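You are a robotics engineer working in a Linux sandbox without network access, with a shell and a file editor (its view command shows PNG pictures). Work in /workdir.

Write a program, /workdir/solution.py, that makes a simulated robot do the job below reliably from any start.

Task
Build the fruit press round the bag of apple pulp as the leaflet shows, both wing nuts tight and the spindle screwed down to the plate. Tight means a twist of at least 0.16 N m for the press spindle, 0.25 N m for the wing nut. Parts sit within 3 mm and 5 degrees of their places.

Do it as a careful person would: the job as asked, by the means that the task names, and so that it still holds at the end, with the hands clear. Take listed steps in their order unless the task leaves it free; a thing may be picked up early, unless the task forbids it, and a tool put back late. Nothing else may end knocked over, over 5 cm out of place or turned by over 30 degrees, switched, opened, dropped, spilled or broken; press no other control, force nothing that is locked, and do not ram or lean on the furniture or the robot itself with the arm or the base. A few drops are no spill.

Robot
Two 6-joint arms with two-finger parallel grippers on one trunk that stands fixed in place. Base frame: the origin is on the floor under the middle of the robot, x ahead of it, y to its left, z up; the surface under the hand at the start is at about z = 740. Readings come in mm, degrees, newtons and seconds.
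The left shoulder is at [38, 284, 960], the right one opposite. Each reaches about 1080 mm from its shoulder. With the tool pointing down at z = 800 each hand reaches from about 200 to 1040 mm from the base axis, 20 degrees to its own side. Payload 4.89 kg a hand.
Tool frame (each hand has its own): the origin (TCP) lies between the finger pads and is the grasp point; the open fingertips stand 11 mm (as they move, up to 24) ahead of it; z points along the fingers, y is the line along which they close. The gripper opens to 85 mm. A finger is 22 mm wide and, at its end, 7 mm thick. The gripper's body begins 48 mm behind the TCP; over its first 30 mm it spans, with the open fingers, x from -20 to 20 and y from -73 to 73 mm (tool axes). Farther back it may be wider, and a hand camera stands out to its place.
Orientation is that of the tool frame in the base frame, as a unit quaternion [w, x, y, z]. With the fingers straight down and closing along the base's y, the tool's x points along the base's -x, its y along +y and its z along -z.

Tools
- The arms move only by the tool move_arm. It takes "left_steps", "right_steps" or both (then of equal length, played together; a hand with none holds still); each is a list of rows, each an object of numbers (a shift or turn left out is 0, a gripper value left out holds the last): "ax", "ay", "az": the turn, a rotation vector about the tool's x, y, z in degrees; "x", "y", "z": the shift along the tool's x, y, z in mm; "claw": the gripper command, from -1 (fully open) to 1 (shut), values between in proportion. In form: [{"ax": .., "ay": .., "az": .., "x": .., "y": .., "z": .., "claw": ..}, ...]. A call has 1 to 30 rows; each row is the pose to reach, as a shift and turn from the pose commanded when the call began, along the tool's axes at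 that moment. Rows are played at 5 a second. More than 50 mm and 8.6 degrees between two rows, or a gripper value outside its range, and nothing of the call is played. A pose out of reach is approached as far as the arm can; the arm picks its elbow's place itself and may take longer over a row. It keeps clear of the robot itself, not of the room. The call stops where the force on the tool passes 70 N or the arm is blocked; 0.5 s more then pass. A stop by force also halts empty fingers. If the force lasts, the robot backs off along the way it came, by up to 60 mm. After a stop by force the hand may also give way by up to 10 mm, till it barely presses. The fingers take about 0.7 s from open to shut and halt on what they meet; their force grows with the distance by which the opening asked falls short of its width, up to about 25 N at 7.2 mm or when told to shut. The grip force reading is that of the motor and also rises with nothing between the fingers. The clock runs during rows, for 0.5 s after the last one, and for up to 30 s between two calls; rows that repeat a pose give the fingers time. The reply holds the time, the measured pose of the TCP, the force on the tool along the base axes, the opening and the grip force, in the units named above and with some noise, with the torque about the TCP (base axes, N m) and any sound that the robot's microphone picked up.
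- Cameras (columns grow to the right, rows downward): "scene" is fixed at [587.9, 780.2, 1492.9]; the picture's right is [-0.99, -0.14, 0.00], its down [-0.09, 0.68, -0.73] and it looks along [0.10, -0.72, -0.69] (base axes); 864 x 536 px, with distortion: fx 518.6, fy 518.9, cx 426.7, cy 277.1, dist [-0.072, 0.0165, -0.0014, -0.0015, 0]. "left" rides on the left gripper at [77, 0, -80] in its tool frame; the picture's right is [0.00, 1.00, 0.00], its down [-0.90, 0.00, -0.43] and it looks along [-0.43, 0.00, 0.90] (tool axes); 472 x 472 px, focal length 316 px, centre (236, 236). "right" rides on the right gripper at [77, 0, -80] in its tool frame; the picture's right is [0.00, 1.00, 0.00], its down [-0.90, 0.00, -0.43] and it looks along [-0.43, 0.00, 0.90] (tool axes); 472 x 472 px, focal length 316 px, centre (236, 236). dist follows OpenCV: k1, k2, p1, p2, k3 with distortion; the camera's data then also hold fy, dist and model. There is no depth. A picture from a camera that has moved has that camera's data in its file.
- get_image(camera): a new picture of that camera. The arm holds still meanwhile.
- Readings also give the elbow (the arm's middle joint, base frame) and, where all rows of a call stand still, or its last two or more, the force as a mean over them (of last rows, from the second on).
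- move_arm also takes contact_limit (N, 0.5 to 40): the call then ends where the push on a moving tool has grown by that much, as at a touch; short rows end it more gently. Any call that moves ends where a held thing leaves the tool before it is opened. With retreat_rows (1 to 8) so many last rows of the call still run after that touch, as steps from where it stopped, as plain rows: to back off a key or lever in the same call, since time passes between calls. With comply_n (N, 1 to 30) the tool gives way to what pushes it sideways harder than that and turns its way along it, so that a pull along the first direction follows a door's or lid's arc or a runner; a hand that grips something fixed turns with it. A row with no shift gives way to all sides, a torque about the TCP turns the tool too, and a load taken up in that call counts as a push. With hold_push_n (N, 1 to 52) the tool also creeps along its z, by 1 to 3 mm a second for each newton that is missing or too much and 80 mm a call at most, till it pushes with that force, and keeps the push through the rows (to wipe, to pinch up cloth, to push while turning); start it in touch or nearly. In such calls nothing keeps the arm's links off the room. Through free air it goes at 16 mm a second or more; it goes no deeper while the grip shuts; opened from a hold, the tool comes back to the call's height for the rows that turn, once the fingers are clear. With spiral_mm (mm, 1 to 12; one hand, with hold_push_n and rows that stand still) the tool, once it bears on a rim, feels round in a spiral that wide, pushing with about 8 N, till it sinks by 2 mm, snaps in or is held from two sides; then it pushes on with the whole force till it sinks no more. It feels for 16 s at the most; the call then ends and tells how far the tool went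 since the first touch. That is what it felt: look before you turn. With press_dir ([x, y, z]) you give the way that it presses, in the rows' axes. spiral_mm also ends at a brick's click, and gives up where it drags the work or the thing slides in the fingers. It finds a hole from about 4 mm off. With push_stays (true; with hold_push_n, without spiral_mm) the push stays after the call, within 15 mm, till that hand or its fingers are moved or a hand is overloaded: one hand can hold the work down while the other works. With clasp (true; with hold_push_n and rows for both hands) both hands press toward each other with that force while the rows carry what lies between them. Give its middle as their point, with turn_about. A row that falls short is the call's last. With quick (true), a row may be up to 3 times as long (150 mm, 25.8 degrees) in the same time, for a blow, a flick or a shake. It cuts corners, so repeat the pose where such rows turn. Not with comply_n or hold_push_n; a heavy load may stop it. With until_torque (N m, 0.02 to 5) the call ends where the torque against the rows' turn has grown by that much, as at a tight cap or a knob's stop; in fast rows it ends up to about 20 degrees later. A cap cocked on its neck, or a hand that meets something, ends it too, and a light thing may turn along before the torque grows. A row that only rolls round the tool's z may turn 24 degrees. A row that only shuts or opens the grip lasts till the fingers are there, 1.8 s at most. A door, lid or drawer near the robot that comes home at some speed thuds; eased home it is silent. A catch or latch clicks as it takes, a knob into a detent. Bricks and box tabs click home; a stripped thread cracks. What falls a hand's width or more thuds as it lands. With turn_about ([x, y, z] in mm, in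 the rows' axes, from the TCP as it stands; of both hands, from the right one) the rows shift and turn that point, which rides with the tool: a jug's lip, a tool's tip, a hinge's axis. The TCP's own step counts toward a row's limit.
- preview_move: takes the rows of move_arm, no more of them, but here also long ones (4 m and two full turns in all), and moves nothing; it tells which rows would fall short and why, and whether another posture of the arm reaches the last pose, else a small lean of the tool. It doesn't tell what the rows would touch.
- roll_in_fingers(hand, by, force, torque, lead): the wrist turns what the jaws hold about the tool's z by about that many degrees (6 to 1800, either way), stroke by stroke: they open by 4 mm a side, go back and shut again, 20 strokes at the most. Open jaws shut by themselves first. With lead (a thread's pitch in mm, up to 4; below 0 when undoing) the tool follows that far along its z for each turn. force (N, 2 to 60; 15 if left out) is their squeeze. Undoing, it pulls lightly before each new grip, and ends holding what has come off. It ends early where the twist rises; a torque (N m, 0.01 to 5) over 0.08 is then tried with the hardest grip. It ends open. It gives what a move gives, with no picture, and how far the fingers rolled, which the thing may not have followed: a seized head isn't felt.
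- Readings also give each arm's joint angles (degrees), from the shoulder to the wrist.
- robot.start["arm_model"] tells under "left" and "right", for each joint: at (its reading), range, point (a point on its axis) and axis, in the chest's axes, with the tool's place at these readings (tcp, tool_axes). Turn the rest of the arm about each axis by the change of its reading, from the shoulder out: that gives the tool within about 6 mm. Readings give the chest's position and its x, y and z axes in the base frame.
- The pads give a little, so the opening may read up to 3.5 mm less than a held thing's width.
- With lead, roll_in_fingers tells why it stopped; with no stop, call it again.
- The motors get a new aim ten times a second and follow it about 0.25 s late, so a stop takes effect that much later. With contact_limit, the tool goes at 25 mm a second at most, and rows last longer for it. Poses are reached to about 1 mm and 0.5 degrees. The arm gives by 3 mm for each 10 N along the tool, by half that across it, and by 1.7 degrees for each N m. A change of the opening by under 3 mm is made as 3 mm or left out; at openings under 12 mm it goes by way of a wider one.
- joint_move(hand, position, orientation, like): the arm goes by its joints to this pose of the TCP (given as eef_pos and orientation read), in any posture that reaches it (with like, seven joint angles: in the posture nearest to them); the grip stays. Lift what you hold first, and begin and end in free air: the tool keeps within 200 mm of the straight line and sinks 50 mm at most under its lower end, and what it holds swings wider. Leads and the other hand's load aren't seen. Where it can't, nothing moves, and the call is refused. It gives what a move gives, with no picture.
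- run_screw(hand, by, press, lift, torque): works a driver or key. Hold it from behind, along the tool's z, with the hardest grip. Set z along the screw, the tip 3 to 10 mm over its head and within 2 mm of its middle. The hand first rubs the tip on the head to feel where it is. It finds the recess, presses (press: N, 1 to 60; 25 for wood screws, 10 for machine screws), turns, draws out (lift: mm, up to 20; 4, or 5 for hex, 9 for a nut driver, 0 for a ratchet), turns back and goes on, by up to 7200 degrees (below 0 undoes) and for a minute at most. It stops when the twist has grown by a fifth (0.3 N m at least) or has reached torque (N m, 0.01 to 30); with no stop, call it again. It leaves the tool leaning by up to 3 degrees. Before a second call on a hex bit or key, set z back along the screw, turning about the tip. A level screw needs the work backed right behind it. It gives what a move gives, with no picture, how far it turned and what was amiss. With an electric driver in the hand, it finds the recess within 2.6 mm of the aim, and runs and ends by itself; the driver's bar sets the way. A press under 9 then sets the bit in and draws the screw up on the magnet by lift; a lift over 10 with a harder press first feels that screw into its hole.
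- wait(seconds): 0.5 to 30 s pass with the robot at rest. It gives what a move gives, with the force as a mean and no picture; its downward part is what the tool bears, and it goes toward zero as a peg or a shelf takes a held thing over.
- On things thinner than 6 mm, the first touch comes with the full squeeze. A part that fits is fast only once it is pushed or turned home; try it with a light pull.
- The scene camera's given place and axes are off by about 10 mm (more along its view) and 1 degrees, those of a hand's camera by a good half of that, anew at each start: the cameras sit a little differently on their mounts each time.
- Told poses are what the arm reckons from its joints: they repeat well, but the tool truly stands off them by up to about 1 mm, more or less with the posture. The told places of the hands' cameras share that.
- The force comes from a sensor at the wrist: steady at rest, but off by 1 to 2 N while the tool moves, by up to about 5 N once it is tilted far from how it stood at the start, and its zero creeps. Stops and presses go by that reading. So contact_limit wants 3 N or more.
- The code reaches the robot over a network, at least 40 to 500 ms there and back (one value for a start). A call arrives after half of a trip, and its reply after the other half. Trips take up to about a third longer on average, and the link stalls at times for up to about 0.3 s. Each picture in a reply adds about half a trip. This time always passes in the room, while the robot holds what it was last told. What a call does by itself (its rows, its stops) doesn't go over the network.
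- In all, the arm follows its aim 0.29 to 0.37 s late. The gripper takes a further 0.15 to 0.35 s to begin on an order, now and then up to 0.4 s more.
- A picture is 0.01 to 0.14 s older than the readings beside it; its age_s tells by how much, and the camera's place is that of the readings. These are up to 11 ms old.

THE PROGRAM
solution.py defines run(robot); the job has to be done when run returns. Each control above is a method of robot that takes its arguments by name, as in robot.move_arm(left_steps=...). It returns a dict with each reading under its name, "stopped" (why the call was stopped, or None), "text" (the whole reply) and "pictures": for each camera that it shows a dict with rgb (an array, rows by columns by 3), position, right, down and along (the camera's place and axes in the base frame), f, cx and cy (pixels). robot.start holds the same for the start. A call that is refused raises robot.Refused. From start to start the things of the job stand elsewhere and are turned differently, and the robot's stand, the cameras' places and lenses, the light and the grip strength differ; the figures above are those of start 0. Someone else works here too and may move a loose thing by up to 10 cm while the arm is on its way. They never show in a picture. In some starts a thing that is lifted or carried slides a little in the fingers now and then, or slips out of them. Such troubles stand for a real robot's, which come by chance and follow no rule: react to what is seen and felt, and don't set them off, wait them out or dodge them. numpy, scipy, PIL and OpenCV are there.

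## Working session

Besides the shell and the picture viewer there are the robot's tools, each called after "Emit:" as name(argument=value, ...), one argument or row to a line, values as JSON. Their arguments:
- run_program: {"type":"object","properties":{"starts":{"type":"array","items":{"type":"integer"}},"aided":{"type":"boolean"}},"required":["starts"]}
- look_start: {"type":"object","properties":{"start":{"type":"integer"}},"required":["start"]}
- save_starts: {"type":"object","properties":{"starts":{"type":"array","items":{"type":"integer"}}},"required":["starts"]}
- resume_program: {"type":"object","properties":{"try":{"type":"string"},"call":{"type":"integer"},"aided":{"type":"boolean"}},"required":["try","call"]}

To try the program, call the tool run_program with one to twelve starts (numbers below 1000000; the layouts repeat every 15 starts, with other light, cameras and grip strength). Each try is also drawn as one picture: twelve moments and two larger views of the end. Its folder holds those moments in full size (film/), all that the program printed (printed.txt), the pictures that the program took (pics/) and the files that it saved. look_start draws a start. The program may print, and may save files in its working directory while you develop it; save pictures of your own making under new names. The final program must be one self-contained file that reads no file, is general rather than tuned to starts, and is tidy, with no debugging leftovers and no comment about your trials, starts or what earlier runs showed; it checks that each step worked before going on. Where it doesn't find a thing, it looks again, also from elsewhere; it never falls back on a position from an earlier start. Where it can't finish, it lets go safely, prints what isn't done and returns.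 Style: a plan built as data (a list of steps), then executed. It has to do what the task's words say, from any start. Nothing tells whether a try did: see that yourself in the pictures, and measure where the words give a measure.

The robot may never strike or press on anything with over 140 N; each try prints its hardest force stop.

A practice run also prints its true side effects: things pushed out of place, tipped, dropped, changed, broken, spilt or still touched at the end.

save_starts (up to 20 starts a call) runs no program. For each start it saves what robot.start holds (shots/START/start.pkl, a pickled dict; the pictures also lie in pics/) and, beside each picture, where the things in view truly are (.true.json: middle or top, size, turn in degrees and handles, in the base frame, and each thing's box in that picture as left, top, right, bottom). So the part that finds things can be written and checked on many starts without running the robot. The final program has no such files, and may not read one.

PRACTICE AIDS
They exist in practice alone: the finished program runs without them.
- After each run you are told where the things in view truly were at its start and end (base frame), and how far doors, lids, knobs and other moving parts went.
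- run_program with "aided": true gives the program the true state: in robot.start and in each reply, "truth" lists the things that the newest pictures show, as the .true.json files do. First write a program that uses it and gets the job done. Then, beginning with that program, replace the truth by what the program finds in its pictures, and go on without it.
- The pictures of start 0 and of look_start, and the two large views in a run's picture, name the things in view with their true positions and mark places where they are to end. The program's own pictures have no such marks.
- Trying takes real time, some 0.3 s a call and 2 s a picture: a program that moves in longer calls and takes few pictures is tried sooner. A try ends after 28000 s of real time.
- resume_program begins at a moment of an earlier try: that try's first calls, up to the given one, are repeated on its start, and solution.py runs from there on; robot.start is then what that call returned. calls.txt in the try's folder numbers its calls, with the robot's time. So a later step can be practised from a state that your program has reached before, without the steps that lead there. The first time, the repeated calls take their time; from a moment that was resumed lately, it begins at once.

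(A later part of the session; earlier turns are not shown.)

Emit:
run_program(
  starts=[40,41,42,43,44,45,46,47,48,49,50,51],
  aided=false,
)

```text
start 40: the program ran to its end; ended at 1530 s after 720 calls; force stops 0; side effects: none; picture: runs/028_start40/film.png
truly, at the start (base frame, mm): press pan middle [918.0, 164.0, 834.0], turned 109.0 degrees; stave middle [737.0, 277.0, 786.0], turned -11.0 degrees; stave middle [694.0, 470.0, 786.0], turned 166.0 degrees; stave middle [692.0, 334.0, 786.0], turned -16.0 degrees; stave middle [736.0, 214.0, 786.0], turned 119.0 degrees; stave middle [799.0, 591.0, 786.0], turned 149.0 degrees; stave middle [680.0, 395.0, 786.0], turned 80.0 degrees; stave middle [892.0, 445.0, 745.0], turned 99.0 degrees; stave middle [873.0, 336.0, 786.0], turned -135.0 degrees; muslin pulp bag middle [909.0, -72.0, 778.0], turned 10.0 degrees; steel hoop middle [940.0, 540.0, 748.0], turned 140.0 degrees; pressing plate middle [716.0, 62.0, 762.0], turned -83.0 degrees; cross beam middle [788.0, -172.0, 751.0], turned -90.0 degrees; wing nut middle [983.0, -197.0, 750.0], turned -114.0 degrees; wing nut middle [717.0, -62.0, 750.0], turned 81.0 degrees; press spindle middle [871.0, -267.0, 794.0], turned -116.0 degrees
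truly, at the end (base frame, mm): press pan middle [836.0, 199.0, 834.0], turned 111.0 degrees; stave middle [879.0, 193.0, 836.0], turned -92.0 degrees; stave middle [796.0, 464.0, 767.0], turned 96.0 degrees; stave middle [788.0, 159.0, 836.0], turned -46.0 degrees; stave middle [773.0, 196.0, 836.0], turned -92.0 degrees; stave middle [862.0, 157.0, 836.0], turned -137.0 degrees; stave middle [825.0, 143.0, 836.0], turned -1.0 degrees; stave middle [865.0, 231.0, 836.0], turned 134.0 degrees; stave middle [789.0, 234.0, 836.0], turned 43.0 degrees; muslin pulp bag middle [827.0, 195.0, 823.0], turned 111.0 degrees; steel hoop middle [940.0, 540.0, 748.0], turned 140.0 degrees; pressing plate middle [716.0, 62.0, 762.0], turned -83.0 degrees; cross beam middle [788.0, -172.0, 751.0], turned -90.0 degrees; wing nut middle [983.0, -197.0, 750.0], turned -114.0 degrees; wing nut middle [717.0, -62.0, 750.0], turned 81.0 degrees; press spindle middle [871.0, -267.0, 794.0], turned -116.0 degrees
Trouble at 'put stave 5 in its socket': the stave has left the fingers
Trouble at 'put stave 8 in its socket': no stave is to be had
Trouble at 'put stave 8 in its socket': no stave is to be had
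Trouble at 'put stave 8 in its socket': no stave is to be had
Trouble at 'put stave 8 in its socket': no stave is to be had
Trouble at 'put stave 8 in its socket': no stave is to be had
Trouble at 'put stave 8 in its socket': no stave is to be had
Trouble at 'put stave 8 in its socket': no stave is to be had
Trouble at 'put stave 8 in its socket': no stave is to be had
Trouble at 'put stave 8 in its socket': no stave is to be had
Not done from: put stave 8 in its socket

start 41: the program ran to its end; ended at 1840 s after 807 calls; force stops 0; side effects: none; picture: runs/028_start41/film.png
truly, at the start (base frame, mm): press pan middle [799.0, 128.0, 834.0], turned 80.0 degrees; stave middle [872.0, 375.0, 786.0], turned -112.0 degrees; stave middle [644.0, 397.0, 786.0], turned -107.0 degrees; stave middle [778.0, 622.0, 786.0], turned 39.0 degrees; stave middle [836.0, 544.0, 786.0], turned 39.0 degrees; stave middle [914.0, 327.0, 786.0], turned -132.0 degrees; stave middle [670.0, 621.0, 786.0], turned -151.0 degrees; stave middle [859.0, 292.0, 786.0], turned -143.0 degrees; stave middle [648.0, 126.0, 786.0], turned 50.0 degrees; muslin pulp bag middle [796.0, -120.0, 778.0], turned 5.0 degrees; steel hoop middle [1066.0, 403.0, 748.0], turned 101.0 degrees; pressing plate middle [975.0, -91.0, 762.0], turned -114.0 degrees; cross beam middle [670.0, -200.0, 751.0], turned -77.0 degrees; wing nut middle [968.0, -348.0, 750.0], turned 94.0 degrees; wing nut middle [894.0, -302.0, 750.0], turned 150.0 degrees; press spindle middle [1030.0, -226.0, 794.0], turned -103.0 degrees
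truly, at the end (base frame, mm): press pan middle [800.0, 127.0, 834.0], turned 79.0 degrees; stave middle [800.0, 78.0, 836.0], turned -168.0 degrees; stave middle [841.0, 141.0, 836.0], turned -78.0 degrees; stave middle [738.0, 118.0, 836.0], turned 102.0 degrees; stave middle [818.0, 174.0, 836.0], turned 147.0 degrees; stave middle [745.0, 158.0, 836.0], turned 57.0 degrees; stave middle [779.0, 181.0, 836.0], turned 12.0 degrees; steel hoop middle [790.0, 130.0, 877.0], turned -29.0 degrees; pressing plate middle [791.0, 130.0, 878.0], turned -79.0 degrees; cross beam middle [790.0, 130.0, 916.0], turned 79.0 degrees; wing nut middle [808.0, 228.0, 931.0], turned 71.0 degrees; wing nut middle [771.0, 31.0, 931.0], turned 77.0 degrees; press spindle middle [790.0, 130.0, 949.0], turned 38.0 degrees; stave rack middle [730.0, 430.0, 751.0], turned -90.0 degrees
Trouble at 'put wing nut 2 on its post': the fingers did not get their hold
The press is built.

start 42: the program ran to its end; ended at 1851 s after 835 calls; force stops 0; side effects: none; picture: runs/028_start42/film.png
truly, at the start (base frame, mm): press pan middle [907.0, 105.0, 834.0], turned -3.0 degrees; stave middle [660.0, 221.0, 786.0], turned 43.0 degrees; stave middle [724.0, 626.0, 786.0], turned 19.0 degrees; stave middle [671.0, 117.0, 786.0], turned -70.0 degrees; stave middle [926.0, 275.0, 786.0], turned 125.0 degrees; stave middle [637.0, 361.0, 786.0], turned 123.0 degrees; stave middle [800.0, 274.0, 786.0], turned -168.0 degrees; stave middle [750.0, 217.0, 786.0], turned 40.0 degrees; stave middle [682.0, 280.0, 786.0], turned -120.0 degrees; muslin pulp bag middle [840.0, -79.0, 778.0], turned 0.0 degrees; steel hoop middle [973.0, 533.0, 748.0], turned -22.0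 degrees; pressing plate middle [764.0, -235.0, 762.0], turned 108.0 degrees; cross beam middle [645.0, -232.0, 751.0], turned 96.0 degrees; wing nut middle [1030.0, -166.0, 750.0], turned -153.0 degrees; wing nut middle [739.0, -91.0, 750.0], turned -107.0 degrees; press spindle middle [901.0, -211.0, 794.0], turned -64.0 degrees
truly, at the end (base frame, mm): press pan middle [805.0, 115.0, 834.0], turned 35.0 degrees; stave middle [810.0, 72.0, 836.0], turned 12.0 degrees; steel hoop middle [798.0, 124.0, 877.0], turned -168.0 degrees; pressing plate middle [798.0, 123.0, 878.0], turned 5.0 degrees; cross beam middle [799.0, 124.0, 916.0], turned 35.0 degrees; wing nut middle [881.0, 181.0, 931.0], turned -100.0 degrees; wing nut middle [716.0, 67.0, 931.0], turned -55.0 degrees; press spindle middle [799.0, 124.0, 949.0], turned 25.0 degrees; stave rack middle [730.0, 430.0, 751.0], turned -90.0 degrees
Trouble at 'put wing nut 1 on its post': the nut is not where it should be
Trouble at 'put the spindle in the beam': the spindle has left the fingers
The press is built.

start 43: the program ran to its end; ended at 6822 s after 3239 calls; force stops 0; side effects: none; picture: runs/028_start43/film.png
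truly, at the start (base frame, mm): press pan middle [815.0, -24.0, 834.0], turned -89.0 degrees; stave middle [830.0, 140.0, 786.0], turned -117.0 degrees; stave middle [919.0, 125.0, 786.0], turned -102.0 degrees; stave middle [682.0, -4.0, 786.0], turned -5.0 degrees; stave middle [645.0, -70.0, 786.0], turned -135.0 degrees; stave middle [620.0, 228.0, 786.0], turned 70.0 degrees; stave middle [633.0, 391.0, 786.0], turned 124.0 degrees; stave middle [629.0, 17.0, 786.0], turned 59.0 degrees; stave middle [671.0, 78.0, 786.0], turned 7.0 degrees; muslin pulp bag middle [777.0, -249.0, 778.0], turned 6.0 degrees; steel hoop middle [884.0, 279.0, 748.0], turned 180.0 degrees; pressing plate middle [918.0, -262.0, 762.0], turned 5.0 degrees; cross beam middle [666.0, -379.0, 751.0], turned -91.0 degrees; wing nut middle [799.0, -363.0, 750.0], turned -33.0 degrees; wing nut middle [759.0, -435.0, 750.0], turned 161.0 degrees; press spindle middle [892.0, -387.0, 794.0], turned -81.0 degrees
truly, at the end (base frame, mm): press pan middle [741.0, -68.0, 834.0], turned -83.0 degrees; stave middle [802.0, -81.0, 836.0], turned -105.0 degrees; stave middle [765.0, -16.0, 836.0], turned -15.0 degrees; stave middle [797.0, -41.0, 836.0], turned 120.0 degrees; stave middle [725.0, -21.0, 836.0], turned 30.0 degrees; stave middle [778.0, -113.0, 836.0], turned 30.0 degrees; stave middle [700.0, -53.0, 836.0], turned 75.0 degrees; steel hoop middle [752.0, -66.0, 877.0], turned -172.0 degrees; pressing plate middle [752.0, -64.0, 878.0], turned 46.0 degrees; cross beam middle [752.0, -66.0, 916.0], turned 97.0 degrees; wing nut middle [739.0, 32.0, 931.0], turned -92.0 degrees; press spindle middle [752.0, -66.0, 949.0], turned -73.0 degrees
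Trouble at 'put the bag in the pan': no bag is to be had
Trouble at 'put the bag in the pan': no bag is to be had
Trouble at 'put the bag in the pan': no bag is to be had
Trouble at 'put the bag in the pan': no bag is to be had
Trouble at 'put the bag in the pan': no bag is to be had
Trouble at 'put the bag in the pan': no bag is to be had
Trouble at 'put the bag in the pan': no bag is to be had
Trouble at 'put the bag in the pan': the bag is not where it should be
Trouble at 'put the beam on the posts': no beam is to be had
Trouble at 'put the beam on the posts': no beam is to be had
Trouble at 'put the beam on the posts': no beam is to be had
Trouble at 'put the beam on the posts': no beam is to be had
Trouble at 'put the beam on the posts': no beam is to be had
Trouble at 'put the beam on the posts': no beam is to be had
Trouble at 'put the beam on the posts': no beam is to be had
The press is built.

start 44: the program ran to its end; ended at 1745 s after 830 calls; force stops 0; side effects: none; picture: runs/028_start44/film.png
truly, at the start (base frame, mm): press pan middle [890.0, 124.0, 834.0], turned -83.0 degrees; stave middle [788.0, 422.0, 794.0], turned 101.0 degrees; stave middle [642.0, 249.0, 786.0], turned 138.0 degrees; stave middle [647.0, 173.0, 786.0], turned 170.0 degrees; stave middle [629.0, 454.0, 786.0], turned -145.0 degrees; stave middle [902.0, 539.0, 786.0], turned 114.0 degrees; stave middle [695.0, 359.0, 786.0], turned 43.0 degrees; stave middle [733.0, 10.0, 786.0], turned 91.0 degrees; stave middle [692.0, 590.0, 786.0], turned -45.0 degrees; muslin pulp bag middle [805.0, -85.0, 778.0], turned 0.0 degrees; steel hoop middle [937.0, 393.0, 748.0], turned 99.0 degrees; pressing plate middle [1030.0, -158.0, 762.0], turned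 -62.0 degrees; cross beam middle [678.0, -189.0, 751.0], turned -101.0 degrees; wing nut middle [804.0, -220.0, 750.0], turned 178.0 degrees; wing nut middle [837.0, -275.0, 750.0], turned 53.0 degrees; press spindle middle [918.0, -212.0, 794.0], turned -91.0 degrees
truly, at the end (base frame, mm): press pan middle [812.0, 148.0, 834.0], turned -82.0 degrees; stave middle [868.0, 176.0, 836.0], turned -60.0 degrees; stave middle [771.0, 163.0, 836.0], turned -104.0 degrees; stave middle [776.0, 122.0, 836.0], turned -60.0 degrees; stave middle [836.0, 200.0, 836.0], turned -15.0 degrees; stave middle [849.0, 104.0, 836.0], turned 30.0 degrees; stave middle [809.0, 98.0, 836.0], turned 165.0 degrees; muslin pulp bag middle [823.0, 150.0, 823.0], turned 98.0 degrees; steel hoop middle [823.0, 149.0, 877.0], turned 137.0 degrees; pressing plate middle [822.0, 149.0, 878.0], turned -23.0 degrees; cross beam middle [821.0, 150.0, 916.0], turned 98.0 degrees; wing nut middle [808.0, 248.0, 931.0], turned -75.0 degrees; wing nut middle [836.0, 50.0, 931.0], turned 63.0 degrees; press spindle middle [821.0, 150.0, 949.0], turned -156.0 degrees
Trouble at 'put the hoop on the staves': the hoop has left the fingers
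The press is built.

start 45: the program ran to its end; ended at 1517 s after 694 calls; force stops 0; side effects: none; picture: runs/028_start45/film.png
truly, at the start (base frame, mm): press pan middle [783.0, 2.0, 834.0], turned -178.0 degrees; stave middle [831.0, 481.0, 786.0], turned 10.0 degrees; stave middle [647.0, 142.0, 786.0], turned -74.0 degrees; stave middle [641.0, 382.0, 786.0], turned 175.0 degrees; stave middle [751.0, 185.0, 786.0], turned -105.0 degrees; stave middle [635.0, 237.0, 786.0], turned 90.0 degrees; stave middle [709.0, 173.0, 786.0], turned 84.0 degrees; stave middle [694.0, 128.0, 786.0], turned 7.0 degrees; stave middle [915.0, 207.0, 786.0], turned 39.0 degrees; muslin pulp bag middle [807.0, -190.0, 778.0], turned 6.0 degrees; steel hoop middle [879.0, 360.0, 748.0], turned -180.0 degrees; pressing plate middle [1007.0, -170.0, 762.0], turned -87.0 degrees; cross beam middle [673.0, -303.0, 751.0], turned 106.0 degrees; wing nut middle [920.0, -219.0, 750.0], turned -73.0 degrees; wing nut middle [942.0, -5.0, 750.0], turned 121.0 degrees; press spindle middle [921.0, -323.0, 794.0], turned -105.0 degrees
truly, at the end (base frame, mm): press pan middle [719.0, -6.0, 834.0], turned -177.0 degrees; stave middle [670.0, 2.0, 836.0], turned -110.0 degrees; stave middle [701.0, -66.0, 836.0], turned 160.0 degrees; stave middle [742.0, -64.0, 836.0], turned 25.0 degrees; stave middle [672.0, -39.0, 836.0], turned -65.0 degrees; muslin pulp bag middle [719.0, -16.0, 823.0], turned 3.0 degrees; steel hoop middle [720.0, -16.0, 877.0], turned -149.0 degrees; pressing plate middle [721.0, -16.0, 878.0], turned -70.0 degrees; cross beam middle [720.0, -15.0, 916.0], turned 3.0 degrees; wing nut middle [819.0, -11.0, 931.0], turned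 -76.0 degrees; wing nut middle [620.0, -21.0, 931.0], turned -116.0 degrees; press spindle middle [720.0, -15.0, 949.0], turned -68.0 degrees
The press is built.

start 46: the program ran to its end; ended at 1658 s after 859 calls; force stops 0; side effects: none; picture: runs/028_start46/film.png
truly, at the start (base frame, mm): press pan middle [849.0, 59.0, 834.0], turned -60.0 degrees; stave middle [820.0, 321.0, 786.0], turned -35.0 degrees; stave middle [831.0, 251.0, 745.0], turned -100.0 degrees; stave middle [640.0, 340.0, 786.0], turned 24.0 degrees; stave middle [776.0, 466.0, 786.0], turned 17.0 degrees; stave middle [680.0, 181.0, 786.0], turned -115.0 degrees; stave middle [948.0, 280.0, 786.0], turned 140.0 degrees; stave middle [714.0, 495.0, 786.0], turned -151.0 degrees; stave middle [833.0, 370.0, 786.0], turned 35.0 degrees; muslin pulp bag middle [781.0, -185.0, 778.0], turned -9.0 degrees; steel hoop middle [977.0, 418.0, 748.0], turned -39.0 degrees; pressing plate middle [958.0, -160.0, 762.0], turned -80.0 degrees; cross beam middle [648.0, -142.0, 751.0], turned 77.0 degrees; wing nut middle [732.0, -391.0, 750.0], turned 5.0 degrees; wing nut middle [914.0, -293.0, 750.0], turned 81.0 degrees; press spindle middle [985.0, -351.0, 794.0], turned -79.0 degrees
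truly, at the end (base frame, mm): press pan middle [755.0, 52.0, 834.0], turned -55.0 degrees; stave middle [753.0, 110.0, 836.0], turned 12.0 degrees; stave middle [792.0, 103.0, 836.0], turned -33.0 degrees; muslin pulp bag middle [765.0, 59.0, 823.0], turned 125.0 degrees; steel hoop middle [764.0, 59.0, 877.0], turned -167.0 degrees; pressing plate middle [765.0, 58.0, 878.0], turned -61.0 degrees; cross beam middle [764.0, 58.0, 916.0], turned -55.0 degrees; wing nut middle [707.0, 140.0, 931.0], turned 128.0 degrees; wing nut middle [821.0, -24.0, 931.0], turned 94.0 degrees; press spindle middle [764.0, 58.0, 949.0], turned 15.0 degrees
Trouble at 'put stave 8 in its socket': the stave has left the fingers
The press is built.

start 47: the program did not end by itself; ended at 849 s after 394 calls; force stops 0; side effects: fp bag on the floor; picture: runs/028_start47/film.png
truly, at the start (base frame, mm): press pan middle [866.0, 133.0, 834.0], turned -27.0 degrees; stave middle [810.0, 460.0, 750.0], turned -114.0 degrees; stave middle [636.0, 37.0, 786.0], turned -46.0 degrees; stave middle [903.0, 309.0, 786.0], turned -101.0 degrees; stave middle [970.0, 307.0, 786.0], turned 146.0 degrees; stave middle [883.0, 457.0, 745.0], turned -116.0 degrees; stave middle [793.0, 355.0, 786.0], turned 49.0 degrees; stave middle [851.0, 392.0, 786.0], turned -138.0 degrees; stave middle [667.0, 125.0, 786.0], turned 165.0 degrees; muslin pulp bag middle [815.0, -96.0, 778.0], turned -2.0 degrees; steel hoop middle [993.0, 510.0, 748.0], turned 171.0 degrees; pressing plate middle [944.0, -83.0, 762.0], turned -89.0 degrees; cross beam middle [763.0, -336.0, 751.0], turned -145.0 degrees; wing nut middle [648.0, -143.0, 750.0], turned -123.0 degrees; wing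 nut middle [681.0, -65.0, 750.0], turned 28.0 degrees; press spindle middle [1048.0, -154.0, 794.0], turned -91.0 degrees
truly, at the end (base frame, mm): press pan middle [777.0, 158.0, 834.0], turned -26.0 degrees; stave middle [810.0, 460.0, 750.0], turned -114.0 degrees; stave middle [636.0, 37.0, 786.0], turned -46.0 degrees; stave middle [903.0, 309.0, 786.0], turned -101.0 degrees; stave middle [970.0, 307.0, 786.0], turned 146.0 degrees; stave middle [793.0, 355.0, 786.0], turned 49.0 degrees; stave middle [851.0, 392.0, 786.0], turned -138.0 degrees; stave middle [667.0, 125.0, 786.0], turned 165.0 degrees; muslin pulp bag middle [587.0, -404.0, 41.0], turned -72.0 degrees; steel hoop middle [993.0, 510.0, 748.0], turned 171.0 degrees; pressing plate middle [944.0, -83.0, 762.0], turned -89.0 degrees; cross beam middle [763.0, -336.0, 751.0], turned -145.0 degrees; wing nut middle [648.0, -143.0, 750.0], turned -123.0 degrees; wing nut middle [681.0, -65.0, 750.0], turned 28.0 degrees; press spindle middle [1048.0, -154.0, 794.0], turned -91.0 degrees; saucer middle [815.0, -98.0, 751.0], turned -94.0 degrees
Trouble at 'put the bag in the pan': the bag has left the fingers
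Trouble at 'put the bag in the pan': the fingers did not get their hold
Trouble at 'put the bag in the pan': the fingers did not get their hold
Trouble at 'put the bag in the pan': the bag has left the fingers

start 48: the program ran to its end; ended at 1396 s after 731 calls; force stops 0; side effects: none; picture: runs/028_start48/film.png
truly, at the start (base frame, mm): press pan middle [776.0, 102.0, 834.0], turned -64.0 degrees; stave middle [811.0, 328.0, 786.0], turned -58.0 degrees; stave middle [639.0, 372.0, 786.0], turned -24.0 degrees; stave middle [828.0, 516.0, 786.0], turned 4.0 degrees; stave middle [819.0, 390.0, 786.0], turned 118.0 degrees; stave middle [891.0, 298.0, 786.0], turned -19.0 degrees; stave middle [643.0, 449.0, 786.0], turned -170.0 degrees; stave middle [667.0, 532.0, 786.0], turned -79.0 degrees; stave middle [951.0, 121.0, 786.0], turned 90.0 degrees; muslin pulp bag middle [808.0, -137.0, 778.0], turned -12.0 degrees; steel hoop middle [944.0, 454.0, 748.0], turned -16.0 degrees; pressing plate middle [1018.0, -172.0, 762.0], turned 10.0 degrees; cross beam middle [819.0, -382.0, 751.0], turned -96.0 degrees; wing nut middle [752.0, -296.0, 750.0], turned -96.0 degrees; wing nut middle [645.0, -253.0, 750.0], turned 112.0 degrees; press spindle middle [1009.0, -288.0, 794.0], turned -105.0 degrees
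truly, at the end (base frame, mm): press pan middle [770.0, 108.0, 834.0], turned -63.0 degrees; stave middle [776.0, 165.0, 836.0], turned -176.0 degrees; stave middle [727.0, 109.0, 836.0], turned -86.0 degrees; stave middle [820.0, 78.0, 836.0], turned -131.0 degrees; stave middle [740.0, 147.0, 836.0], turned -131.0 degrees; steel hoop middle [780.0, 112.0, 877.0], turned -125.0 degrees; pressing plate middle [781.0, 112.0, 878.0], turned 38.0 degrees; cross beam middle [779.0, 112.0, 916.0], turned 117.0 degrees; wing nut middle [824.0, 24.0, 931.0], turned -103.0 degrees; wing nut middle [735.0, 202.0, 931.0], turned 87.0 degrees; press spindle middle [779.0, 112.0, 949.0], turned 44.0 degrees; stave rack middle [730.0, 380.0, 751.0], turned -90.0 degrees
The press is built.

start 49: the program ran to its end; ended at 1617 s after 777 calls; force stops 0; side effects: none; picture: runs/028_start49/film.png
truly, at the start (base frame, mm): press pan middle [901.0, 65.0, 834.0], turned 92.0 degrees; stave middle [783.0, 533.0, 786.0], turned 151.0 degrees; stave middle [931.0, 249.0, 786.0], turned -97.0 degrees; stave middle [707.0, 449.0, 786.0], turned -141.0 degrees; stave middle [764.0, -49.0, 786.0], turned -2.0 degrees; stave middle [647.0, 451.0, 786.0], turned 70.0 degrees; stave middle [653.0, 244.0, 745.0], turned -59.0 degrees; stave middle [763.0, 322.0, 794.0], turned 89.0 degrees; stave middle [645.0, 148.0, 786.0], turned -127.0 degrees; muslin pulp bag middle [822.0, -162.0, 778.0], turned 9.0 degrees; steel hoop middle [936.0, 464.0, 748.0], turned 88.0 degrees; pressing plate middle [973.0, -224.0, 762.0], turned 25.0 degrees; cross beam middle [736.0, -400.0, 751.0], turned -73.0 degrees; wing nut middle [768.0, 83.0, 750.0], turned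 76.0 degrees; wing nut middle [686.0, -14.0, 750.0], turned -107.0 degrees; press spindle middle [869.0, -374.0, 794.0], turned -80.0 degrees
truly, at the end (base frame, mm): press pan middle [822.0, 117.0, 834.0], turned 93.0 degrees; stave middle [764.0, 93.0, 836.0], turned 116.0 degrees; stave middle [835.0, 69.0, 836.0], turned -154.0 degrees; stave middle [762.0, 134.0, 836.0], turned 71.0 degrees; stave middle [794.0, 66.0, 836.0], turned -19.0 degrees; muslin pulp bag middle [812.0, 116.0, 823.0], turned -86.0 degrees; steel hoop middle [811.0, 115.0, 877.0], turned -41.0 degrees; pressing plate middle [812.0, 116.0, 878.0], turned 57.0 degrees; cross beam middle [811.0, 116.0, 916.0], turned 93.0 degrees; wing nut middle [806.0, 216.0, 931.0], turned 80.0 degrees; wing nut middle [817.0, 16.0, 931.0], turned -94.0 degrees; press spindle middle [811.0, 116.0, 949.0], turned 73.0 degrees
The press is built.

start 50: the program ran to its end; ended at 1366 s after 721 calls; force stops 0; side effects: none; picture: runs/028_start50/film.png
truly, at the start (base frame, mm): press pan middle [815.0, 38.0, 834.0], turned -87.0 degrees; stave middle [647.0, 485.0, 786.0], turned 0.0 degrees; stave middle [906.0, 353.0, 786.0], turned 69.0 degrees; stave middle [843.0, 238.0, 786.0], turned -174.0 degrees; stave middle [800.0, 339.0, 786.0], turned 67.0 degrees; stave middle [861.0, 366.0, 786.0], turned -105.0 degrees; stave middle [849.0, 303.0, 786.0], turned -36.0 degrees; stave middle [992.0, 37.0, 786.0], turned 81.0 degrees; stave middle [647.0, 298.0, 786.0], turned -111.0 degrees; muslin pulp bag middle [819.0, -182.0, 778.0], turned 0.0 degrees; steel hoop middle [947.0, 253.0, 748.0], turned 92.0 degrees; pressing plate middle [961.0, -178.0,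 762.0], turned 97.0 degrees; cross beam middle [678.0, -299.0, 751.0], turned -88.0 degrees; wing nut middle [808.0, -294.0, 750.0], turned -121.0 degrees; wing nut middle [667.0, 25.0, 750.0], turned 67.0 degrees; press spindle middle [992.0, -284.0, 794.0], turned -91.0 degrees
truly, at the end (base frame, mm): press pan middle [776.0, 60.0, 834.0], turned -86.0 degrees; stave middle [836.0, 44.0, 836.0], turned -109.0 degrees; stave middle [763.0, 109.0, 836.0], turned 27.0 degrees; stave middle [736.0, 78.0, 836.0], turned -108.0 degrees; stave middle [803.0, 111.0, 836.0], turned 162.0 degrees; steel hoop middle [787.0, 62.0, 877.0], turned 126.0 degrees; pressing plate middle [787.0, 60.0, 878.0], turned 116.0 degrees; cross beam middle [787.0, 62.0, 916.0], turned -86.0 degrees; wing nut middle [793.0, -39.0, 931.0], turned -74.0 degrees; wing nut middle [779.0, 161.0, 931.0], turned 63.0 degrees; press spindle middle [787.0, 62.0, 949.0], turned 29.0 degrees
The press is built.

start 51: the program ran to its end; ended at 1723 s after 846 calls; force stops 0; side effects: none; picture: runs/028_start51/film.png
truly, at the start (base frame, mm): press pan middle [700.0, -23.0, 834.0], turned -77.0 degrees; stave middle [657.0, 476.0, 786.0], turned 173.0 degrees; stave middle [632.0, 214.0, 786.0], turned -98.0 degrees; stave middle [867.0, 22.0, 786.0], turned -114.0 degrees; stave middle [831.0, 198.0, 786.0], turned 49.0 degrees; stave middle [647.0, 335.0, 786.0], turned -102.0 degrees; stave middle [849.0, 396.0, 786.0], turned -78.0 degrees; stave middle [1014.0, 196.0, 786.0], turned 100.0 degrees; stave middle [892.0, 132.0, 786.0], turned -164.0 degrees; muslin pulp bag middle [780.0, -265.0, 778.0], turned -1.0 degrees; steel hoop middle [1010.0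, 314.0, 748.0], turned 116.0 degrees; pressing plate middle [976.0, 34.0, 762.0], turned 18.0 degrees; cross beam middle [657.0, -340.0, 751.0], turned -87.0 degrees; wing nut middle [1057.0, -370.0, 750.0], turned -6.0 degrees; wing nut middle [782.0, -376.0, 750.0], turned 10.0 degrees; press spindle middle [901.0, -304.0, 794.0], turned -94.0 degrees
truly, at the end (base frame, mm): press pan middle [700.0, -22.0, 834.0], turned -77.0 degrees; stave middle [658.0, -11.0, 836.0], turned 80.0 degrees; stave middle [763.0, -29.0, 836.0], turned 81.0 degrees; stave middle [667.0, -51.0, 836.0], turned 126.0 degrees; stave middle [754.0, 10.0, 836.0], turned -54.0 degrees; stave middle [720.0, 32.0, 836.0], turned 170.0 degrees; stave middle [680.0, 23.0, 836.0], turned -145.0 degrees; stave middle [702.0, -72.0, 836.0], turned 170.0 degrees; stave middle [741.0, -63.0, 836.0], turned -145.0 degrees; steel hoop middle [711.0, -21.0, 877.0], turned -50.0 degrees; pressing plate middle [710.0, -21.0, 878.0], turned 0.0 degrees; cross beam middle [711.0, -20.0, 916.0], turned -77.0 degrees; wing nut middle [688.0, 77.0, 931.0], turned 108.0 degrees; wing nut middle [846.0, -28.0, 747.0], turned 111.0 degrees; press spindle middle [901.0, -304.0, 794.0], turned -94.0 degrees
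Trouble at 'put wing nut 1 on its post': the nut has left the fingers
Trouble at 'put wing nut 2 on its post': no nut is to be had
Trouble at 'put wing nut 2 on its post': the right arm did not get where it was sent
Trouble at 'put wing nut 2 on its post': no nut is to be had
Trouble at 'put wing nut 2 on its post': no nut is to be had
Trouble at 'put wing nut 2 on its post': no nut is to be had
Trouble at 'put wing nut 2 on its post': no nut is to be had
Trouble at 'put wing nut 2 on its post': no nut is to be had
Trouble at 'put wing nut 2 on its post': no nut is to be had
Trouble at 'put wing nut 2 on its post': no nut is to be had
Not done from: put wing nut 2 on its post
```

```bash
cd /workdir; cat dev/lg.py; for s in 40 43 47 51; do echo == $s; grep "LEG\|PULL\|TROUBLE\|SURVEY" runs/028_start$s/log.txt | cut -c1-210 | grep -v "LEG stave.*socket" | head -24; done
```

```text
import sys,re
f=sys.argv[1]; a=float(sys.argv[2]) if len(sys.argv)>2 else 0; b=float(sys.argv[3]) if len(sys.argv)>3 else 1e9; mode=sys.argv[4] if len(sys.argv)>4 else 'all'
for l in open(f'/workdir/runs/{f}/log.txt'):
    try: t=float(l.split()[0])
    except: continue
    if not a<=t<=b: continue
    if mode=='odd':
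        m=re.search(r'share ([0-9.]+)',l); e=re.search(r'ERR \[(.*?)\]',l); d=re.search(r' d \[(.*?)\]',l); lo=re.search(r'lowered \[(.*?)\]',l)
        big=lambda x,k: x and max(abs(float(v)) for v in x.group(1).split(','))>k
        if m and float(m.group(1))>.5 and not big(e,2.6) and not big(d,2.5): continue
        if 'STEP' in l or 'gripped' in l or (lo and not big(lo,2.2)) or ('stroke' in l and 'True' in l): continue
        if 'LEG stave' in l and 'tilt 0' in l and 'socket' in l: continue
    print(re.sub(r'\s+',' ',l.replace(', ',',').replace('[','').replace(']','').replace('-0.0','0').replace('0.0,','0,'))[:170].strip())
== 40
    78 SURVEY missing [] cpu 41.64 pan(911,162,801) hoo(941,540,747) pla(716,62,752) bag(909,-72,776) bea(788,-173,748) spi(871,-267,817) sta(894,445,744) sta(800,591,786) sta(695,471,786) sta(737,215,786) sta(
    78 LEG stave left tilt 0 w 10 [736.5, 214.7, 739.0] -> [810.0, 10.0, 740.0]
   130 PULL left [908.6, 160.8, 740.0] 109.15 -> [818.6, 190.8, 740.0] 109.15 w 16
   154 PULL left [829.5, 194.5, 740.0] 109.59 -> [819.5, 194.5, 740.0] 109.59 w 16
   174 LEG bag right tilt 12 w 57 [909.3, -72.3, 743.9] -> [720.0, -140.0, 740.0]
   212 LEG bag left tilt 12 w 57 [720.7, -140.5, 740.0] -> the bag in the pan
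   429 TROUBLE the stave has left the fingers | send < play < move < travel < insert < carry_out < fit
   511 SURVEY missing [] cpu 100.56 pan(830,197,801) hoo(941,540,747) pla(717,61,752) bea(788,-173,748) spi(871,-267,817) sta(894,445,744) sta(800,592,786) sta(738,278,786) sta(796,475,756) nut(982,-198,749) nu
   606 LEG stave left tilt 38 w 30 [847.7, 438.3, 743.9] -> [915.0, 340.0, 832.0]
   665 TROUBLE no stave is to be had | fit
   744 SURVEY missing [] cpu 127.41 pan(829,197,801) hoo(941,540,747) pla(716,62,752) bea(787,-173,748) spi(871,-267,817) sta(796,475,756) nut(982,-198,749) nut(717,-62,749)
   744 TROUBLE no stave is to be had | fit
   846 SURVEY missing [] cpu 215.87 pan(830,197,801) hoo(941,540,747) pla(717,62,752) bea(788,-173,748) spi(871,-267,817) sta(796,475,756) nut(982,-198,749) nut(717,-62,749)
   846 TROUBLE no stave is to be had | fit
   933 SURVEY missing [] cpu 241.32 pan(830,197,801) hoo(941,540,747) pla(717,62,752) bea(788,-173,748) spi(871,-267,817) sta(796,475,756) nut(982,-198,749) nut(717,-62,749)
   933 TROUBLE no stave is to be had | fit
  1043 SURVEY missing [] cpu 271.85 pan(829,197,801) hoo(941,540,747) pla(717,62,752) bea(788,-173,748) spi(871,-267,817) sta(796,475,756) nut(982,-197,749) nut(717,-62,749)
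  1043 TROUBLE no stave is to be had | fit
  1156 SURVEY missing [] cpu 295.62 pan(830,197,801) hoo(941,540,747) pla(717,62,752) bea(788,-173,748) spi(871,-267,817) sta(796,475,756) nut(982,-198,749) nut(717,-62,749)
  1156 TROUBLE no stave is to be had | fit
  1265 SURVEY missing [] cpu 324.66 pan(829,197,801) hoo(941,540,747) pla(717,62,752) bea(788,-173,748) spi(871,-267,817) sta(796,475,756) nut(982,-198,749) nut(717,-62,749)
  1265 TROUBLE no stave is to be had | fit
  1378 SURVEY missing [] cpu 356.28 pan(829,197,801) hoo(941,540,747) pla(717,62,752) bea(788,-173,748) spi(871,-267,817) sta(796,475,756) nut(982,-197,749) nut(717,-62,749)
  1378 TROUBLE no stave is to be had | fit
== 43
    71 SURVEY missing ['bag', 'beam'] cpu 42.17 pan(824,-25,801) hoo(885,279,747) pla(919,-262,752) spi(893,-386,817) sta(622,227,786) sta(635,391,786) sta(672,77,787) sta(631,16,788) sta(920,125,786) sta(682,-
   171 SURVEY missing ['bag', 'beam'] cpu 99.36 pan(824,-25,801) hoo(885,279,747) pla(920,-262,752) spi(893,-387,817) sta(920,125,787) sta(635,390,786) sta(672,77,786) sta(831,139,787) sta(622,227,786) sta(682,
   274 SURVEY missing ['bag', 'beam'] cpu 166.3 pan(824,-25,801) hoo(885,278,747) pla(919,-262,752) spi(893,-387,817) sta(672,76,786) sta(920,125,786) sta(622,227,787) sta(634,390,786) sta(630,15,787) sta(831,1
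   274 LEG stave left tilt 0 w 10 [672.5, 76.4, 739.4] -> [690.0, -155.0, 740.0]
   329 LEG stave left tilt 0 w 10 [682.6, -5.0, 741.8] -> [705.0, -95.0, 740.0]
   348 PULL left [826.6, -24.6, 740.0] -88.5 -> [766.6, 45.4, 740.0] -88.5 w 16
   374 TROUBLE no bag is to be had | fit
   451 SURVEY missing ['bag', 'beam'] cpu 230.34 pan(769,43,801) hoo(885,279,747) pla(919,-262,752) spi(893,-387,817) sta(622,227,787) sta(919,125,787) sta(635,391,786) sta(631,16,788) sta(647,-71,786) sta(830,
   551 SURVEY missing ['bag', 'beam'] cpu 273.65 pan(769,42,801) hoo(885,279,747) pla(919,-262,752) spi(893,-387,817) sta(919,125,787) sta(831,139,787) sta(635,390,786) sta(622,227,786) sta(630,16,787) sta(707,
   655 SURVEY missing ['bag', 'beam'] cpu 376.6 pan(769,42,801) hoo(885,279,747) pla(920,-262,752) spi(893,-387,817) sta(920,125,786) sta(630,15,786) sta(831,139,785) sta(622,227,786) sta(635,390,786) sta(690,-
   655 TROUBLE no bag is to be had | fit
   760 SURVEY missing ['beam'] cpu 467.37 pan(769,43,801) hoo(885,279,747) pla(919,-262,752) bag(779,-249,777) spi(892,-386,817) sta(635,391,787) sta(919,125,787) sta(622,227,786) sta(630,16,787) sta(831,139,78
   873 SURVEY missing ['bag', 'beam'] cpu 511.34 pan(769,42,801) hoo(885,279,747) pla(919,-262,752) spi(893,-387,817) sta(635,390,786) sta(622,227,786) sta(831,139,787) sta(919,125,787) sta(630,16,786) sta(707,
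   987 SURVEY missing ['bag', 'beam'] cpu 633.09 pan(769,42,801) hoo(885,279,747) pla(919,-262,752) spi(893,-387,817) sta(634,390,786) sta(622,227,786) sta(920,125,786) sta(831,139,784) sta(630,15,786) sta(690,
   987 TROUBLE no bag is to be had | fit
  1098 SURVEY missing ['bag', 'beam'] cpu 685.34 pan(769,43,801) hoo(885,279,747) pla(919,-262,752) spi(893,-387,817) sta(635,391,786) sta(920,125,787) sta(622,227,786) sta(630,16,787) sta(831,139,786) sta(647,
  1209 SURVEY missing ['bag', 'beam'] cpu 744.93 pan(769,42,801) hoo(885,279,747) pla(919,-262,752) spi(893,-387,817) sta(920,124,787) sta(635,390,786) sta(622,227,786) sta(831,139,787) sta(707,-95,787) sta(630
  1322 SURVEY missing ['bag', 'beam'] cpu 867.85 pan(769,42,801) hoo(885,279,747) pla(920,-262,752) spi(893,-387,817) sta(634,390,786) sta(920,124,786) sta(622,227,786) sta(630,15,786) sta(831,139,785) sta(690,
  1357 PULL left [772.1, 42.4, 740.0] -88.48 -> [722.1, 82.4, 740.0] -88.48 w 16
  1377 TROUBLE no bag is to be had | fit
  1462 SURVEY missing ['bag', 'beam'] cpu 954.35 pan(725,80,801) hoo(885,278,747) pla(919,-262,752) spi(893,-387,817) sta(635,390,786) sta(622,227,786) sta(919,124,787) sta(630,16,787) sta(831,139,787) sta(647,
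  1573 SURVEY missing ['bag', 'beam'] cpu 1015.23 pan(725,80,801) hoo(885,278,747) pla(920,-262,752) spi(893,-387,817) sta(919,124,787) sta(635,390,786) sta(622,227,786) sta(831,139,787) sta(630,16,786) sta(707
  1688 SURVEY missing ['bag', 'beam'] cpu 1166.46 pan(725,79,801) hoo(886,278,747) pla(920,-262,752) spi(893,-387,817) sta(622,227,786) sta(630,15,786) sta(635,390,786) sta(920,125,787) sta(831,139,785) sta(690
  1688 TROUBLE no bag is to be had | fit
== 47
    79 SURVEY missing [] cpu 41.45 pan(869,139,801) hoo(992,510,747) pla(943,-83,752) bag(815,-95,778) bea(764,-336,748) spi(1048,-153,817) sta(792,354,786) sta(883,456,744) sta(667,125,787) sta(810,459,749) st
    79 PULL left [870.3, 142.1, 740.0] -27.34 -> [770.3, 162.1, 740.0] -27.34 w 16
   135 LEG bag left tilt 12 w 57 [814.8, -95.1, 745.8] -> the bag in the pan
   154 TROUBLE the bag has left the fingers | send < play < move < travel < insert < carry_out < fit
   236 SURVEY missing [] cpu 96.32 pan(780,164,801) hoo(992,510,747) pla(944,-83,752) bag(819,-118,777) bea(764,-336,748) spi(1049,-153,817) sta(810,459,749) sta(667,125,787) sta(792,354,786) sta(883,456,743) s
   236 LEG bag right tilt 24 w 74 [796.8, -95.4, 770.9] -> [855.0, 25.0, 740.0]
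   286 TROUBLE the fingers did not get their hold | close_on < take < carry_out < fit
   365 SURVEY missing [] cpu 136.14 pan(780,164,801) hoo(992,510,747) pla(944,-83,752) bag(815,-120,777) bea(764,-336,748) spi(1049,-153,817) sta(883,456,744) sta(667,125,786) sta(792,354,786) sta(902,308,785) 
   365 LEG bag right tilt 25 w 74 [792.4, -97.1, 771.1] -> [855.0, 25.0, 740.0]
   415 TROUBLE the fingers did not get their hold | close_on < take < carry_out < fit
   494 SURVEY missing [] cpu 171.94 pan(780,164,801) hoo(992,510,747) pla(943,-83,752) bag(811,-122,777) bea(764,-336,748) spi(1048,-153,817) sta(667,125,786) sta(810,459,749) sta(883,456,744) sta(792,354,786) 
   494 LEG bag right tilt 26 w 74 [788.5, -99.2, 771.5] -> [855.0, 25.0, 740.0]
   548 TROUBLE the bag has left the fingers | send < play < line < take < carry_out < fit
   629 SURVEY missing ['bag'] cpu 210.61 pan(780,164,801) hoo(992,510,747) pla(943,-83,752) bea(764,-336,748) spi(1049,-153,817) sta(883,456,744) sta(666,125,786) sta(810,459,749) sta(792,354,786) sta(637,37,78
   738 SURVEY missing ['bag'] cpu 254.4 pan(780,164,801) hoo(992,510,747) pla(944,-83,752) bea(764,-335,748) spi(1048,-154,817) sta(810,459,750) sta(637,37,787) sta(793,354,786) sta(667,125,786) sta(883,456,744
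== 51
    76 SURVEY missing [] cpu 38.52 pan(708,-21,801) hoo(1010,315,747) pla(976,35,752) bag(780,-265,777) bea(656,-340,748) spi(901,-304,817) sta(850,395,787) sta(658,475,787) sta(867,21,787) sta(1014,196,787) st
    76 LEG bag right tilt 12 w 57 [779.7, -264.8, 745.2] -> the bag in the pan
   455 LEG hoop left tilt 0 w 20 [1010.2, 314.6, 740.0] -> the hoop on the staves
   489 LEG plate left tilt 24 w 30 [976.0, 34.5, 740.0] -> the plate on the bag
   520 LEG beam right tilt 0 w 36 [656.5, -340.0, 740.0] -> the beam on the posts
   573 LEG nut right tilt 0 w 16.5 [781.8, -376.1, 740.0] -> wing nut 1 on its post
   592 TROUBLE the nut has left the fingers | send < play < move < travel < insert < carry_out < fit
   672 SURVEY missing [] cpu 75.65 pan(708,-21,801) spi(901,-304,817) nut(1056,-370,749) nut(1065,85,752)
   672 LEG nut right tilt 24 w 16.5 [1056.4, -369.8, 740.0] -> [840.0, -140.0, 740.0]
   718 LEG nut right tilt 0 w 16.5 [840.3, -139.5, 740.0] -> wing nut 1 on its post
   991 TROUBLE no nut is to be had | fit
   998 TROUBLE the right arm did not get where it was sent | move < travel < pictures_from_above < survey < recover
  1082 SURVEY missing [] cpu 148.29 pan(708,-21,801) spi(901,-304,817) nut(1193,512,743)
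  1082 TROUBLE no nut is to be had | fit
  1195 SURVEY missing [] cpu 163.81 pan(708,-21,801) spi(901,-304,817) nut(1195,511,746)
  1195 TROUBLE no nut is to be had | fit
  1294 SURVEY missing [] cpu 176.98 pan(708,-21,801) spi(901,-304,817) nut(1162,560,746)
  1294 TROUBLE no nut is to be had | fit
  1393 SURVEY missing [] cpu 194.37 pan(708,-21,801) spi(901,-304,817) nut(1191,511,747)
  1393 TROUBLE no nut is to be had | fit
  1494 SURVEY missing [] cpu 213.9 pan(708,-21,801) spi(901,-304,817) nut(1189,509,747)
  1494 TROUBLE no nut is to be had | fit
  1597 SURVEY missing [] cpu 232.21 pan(708,-21,801) spi(901,-304,817) nut(1193,511,745)
  1597 TROUBLE no nut is to be had | fit
```

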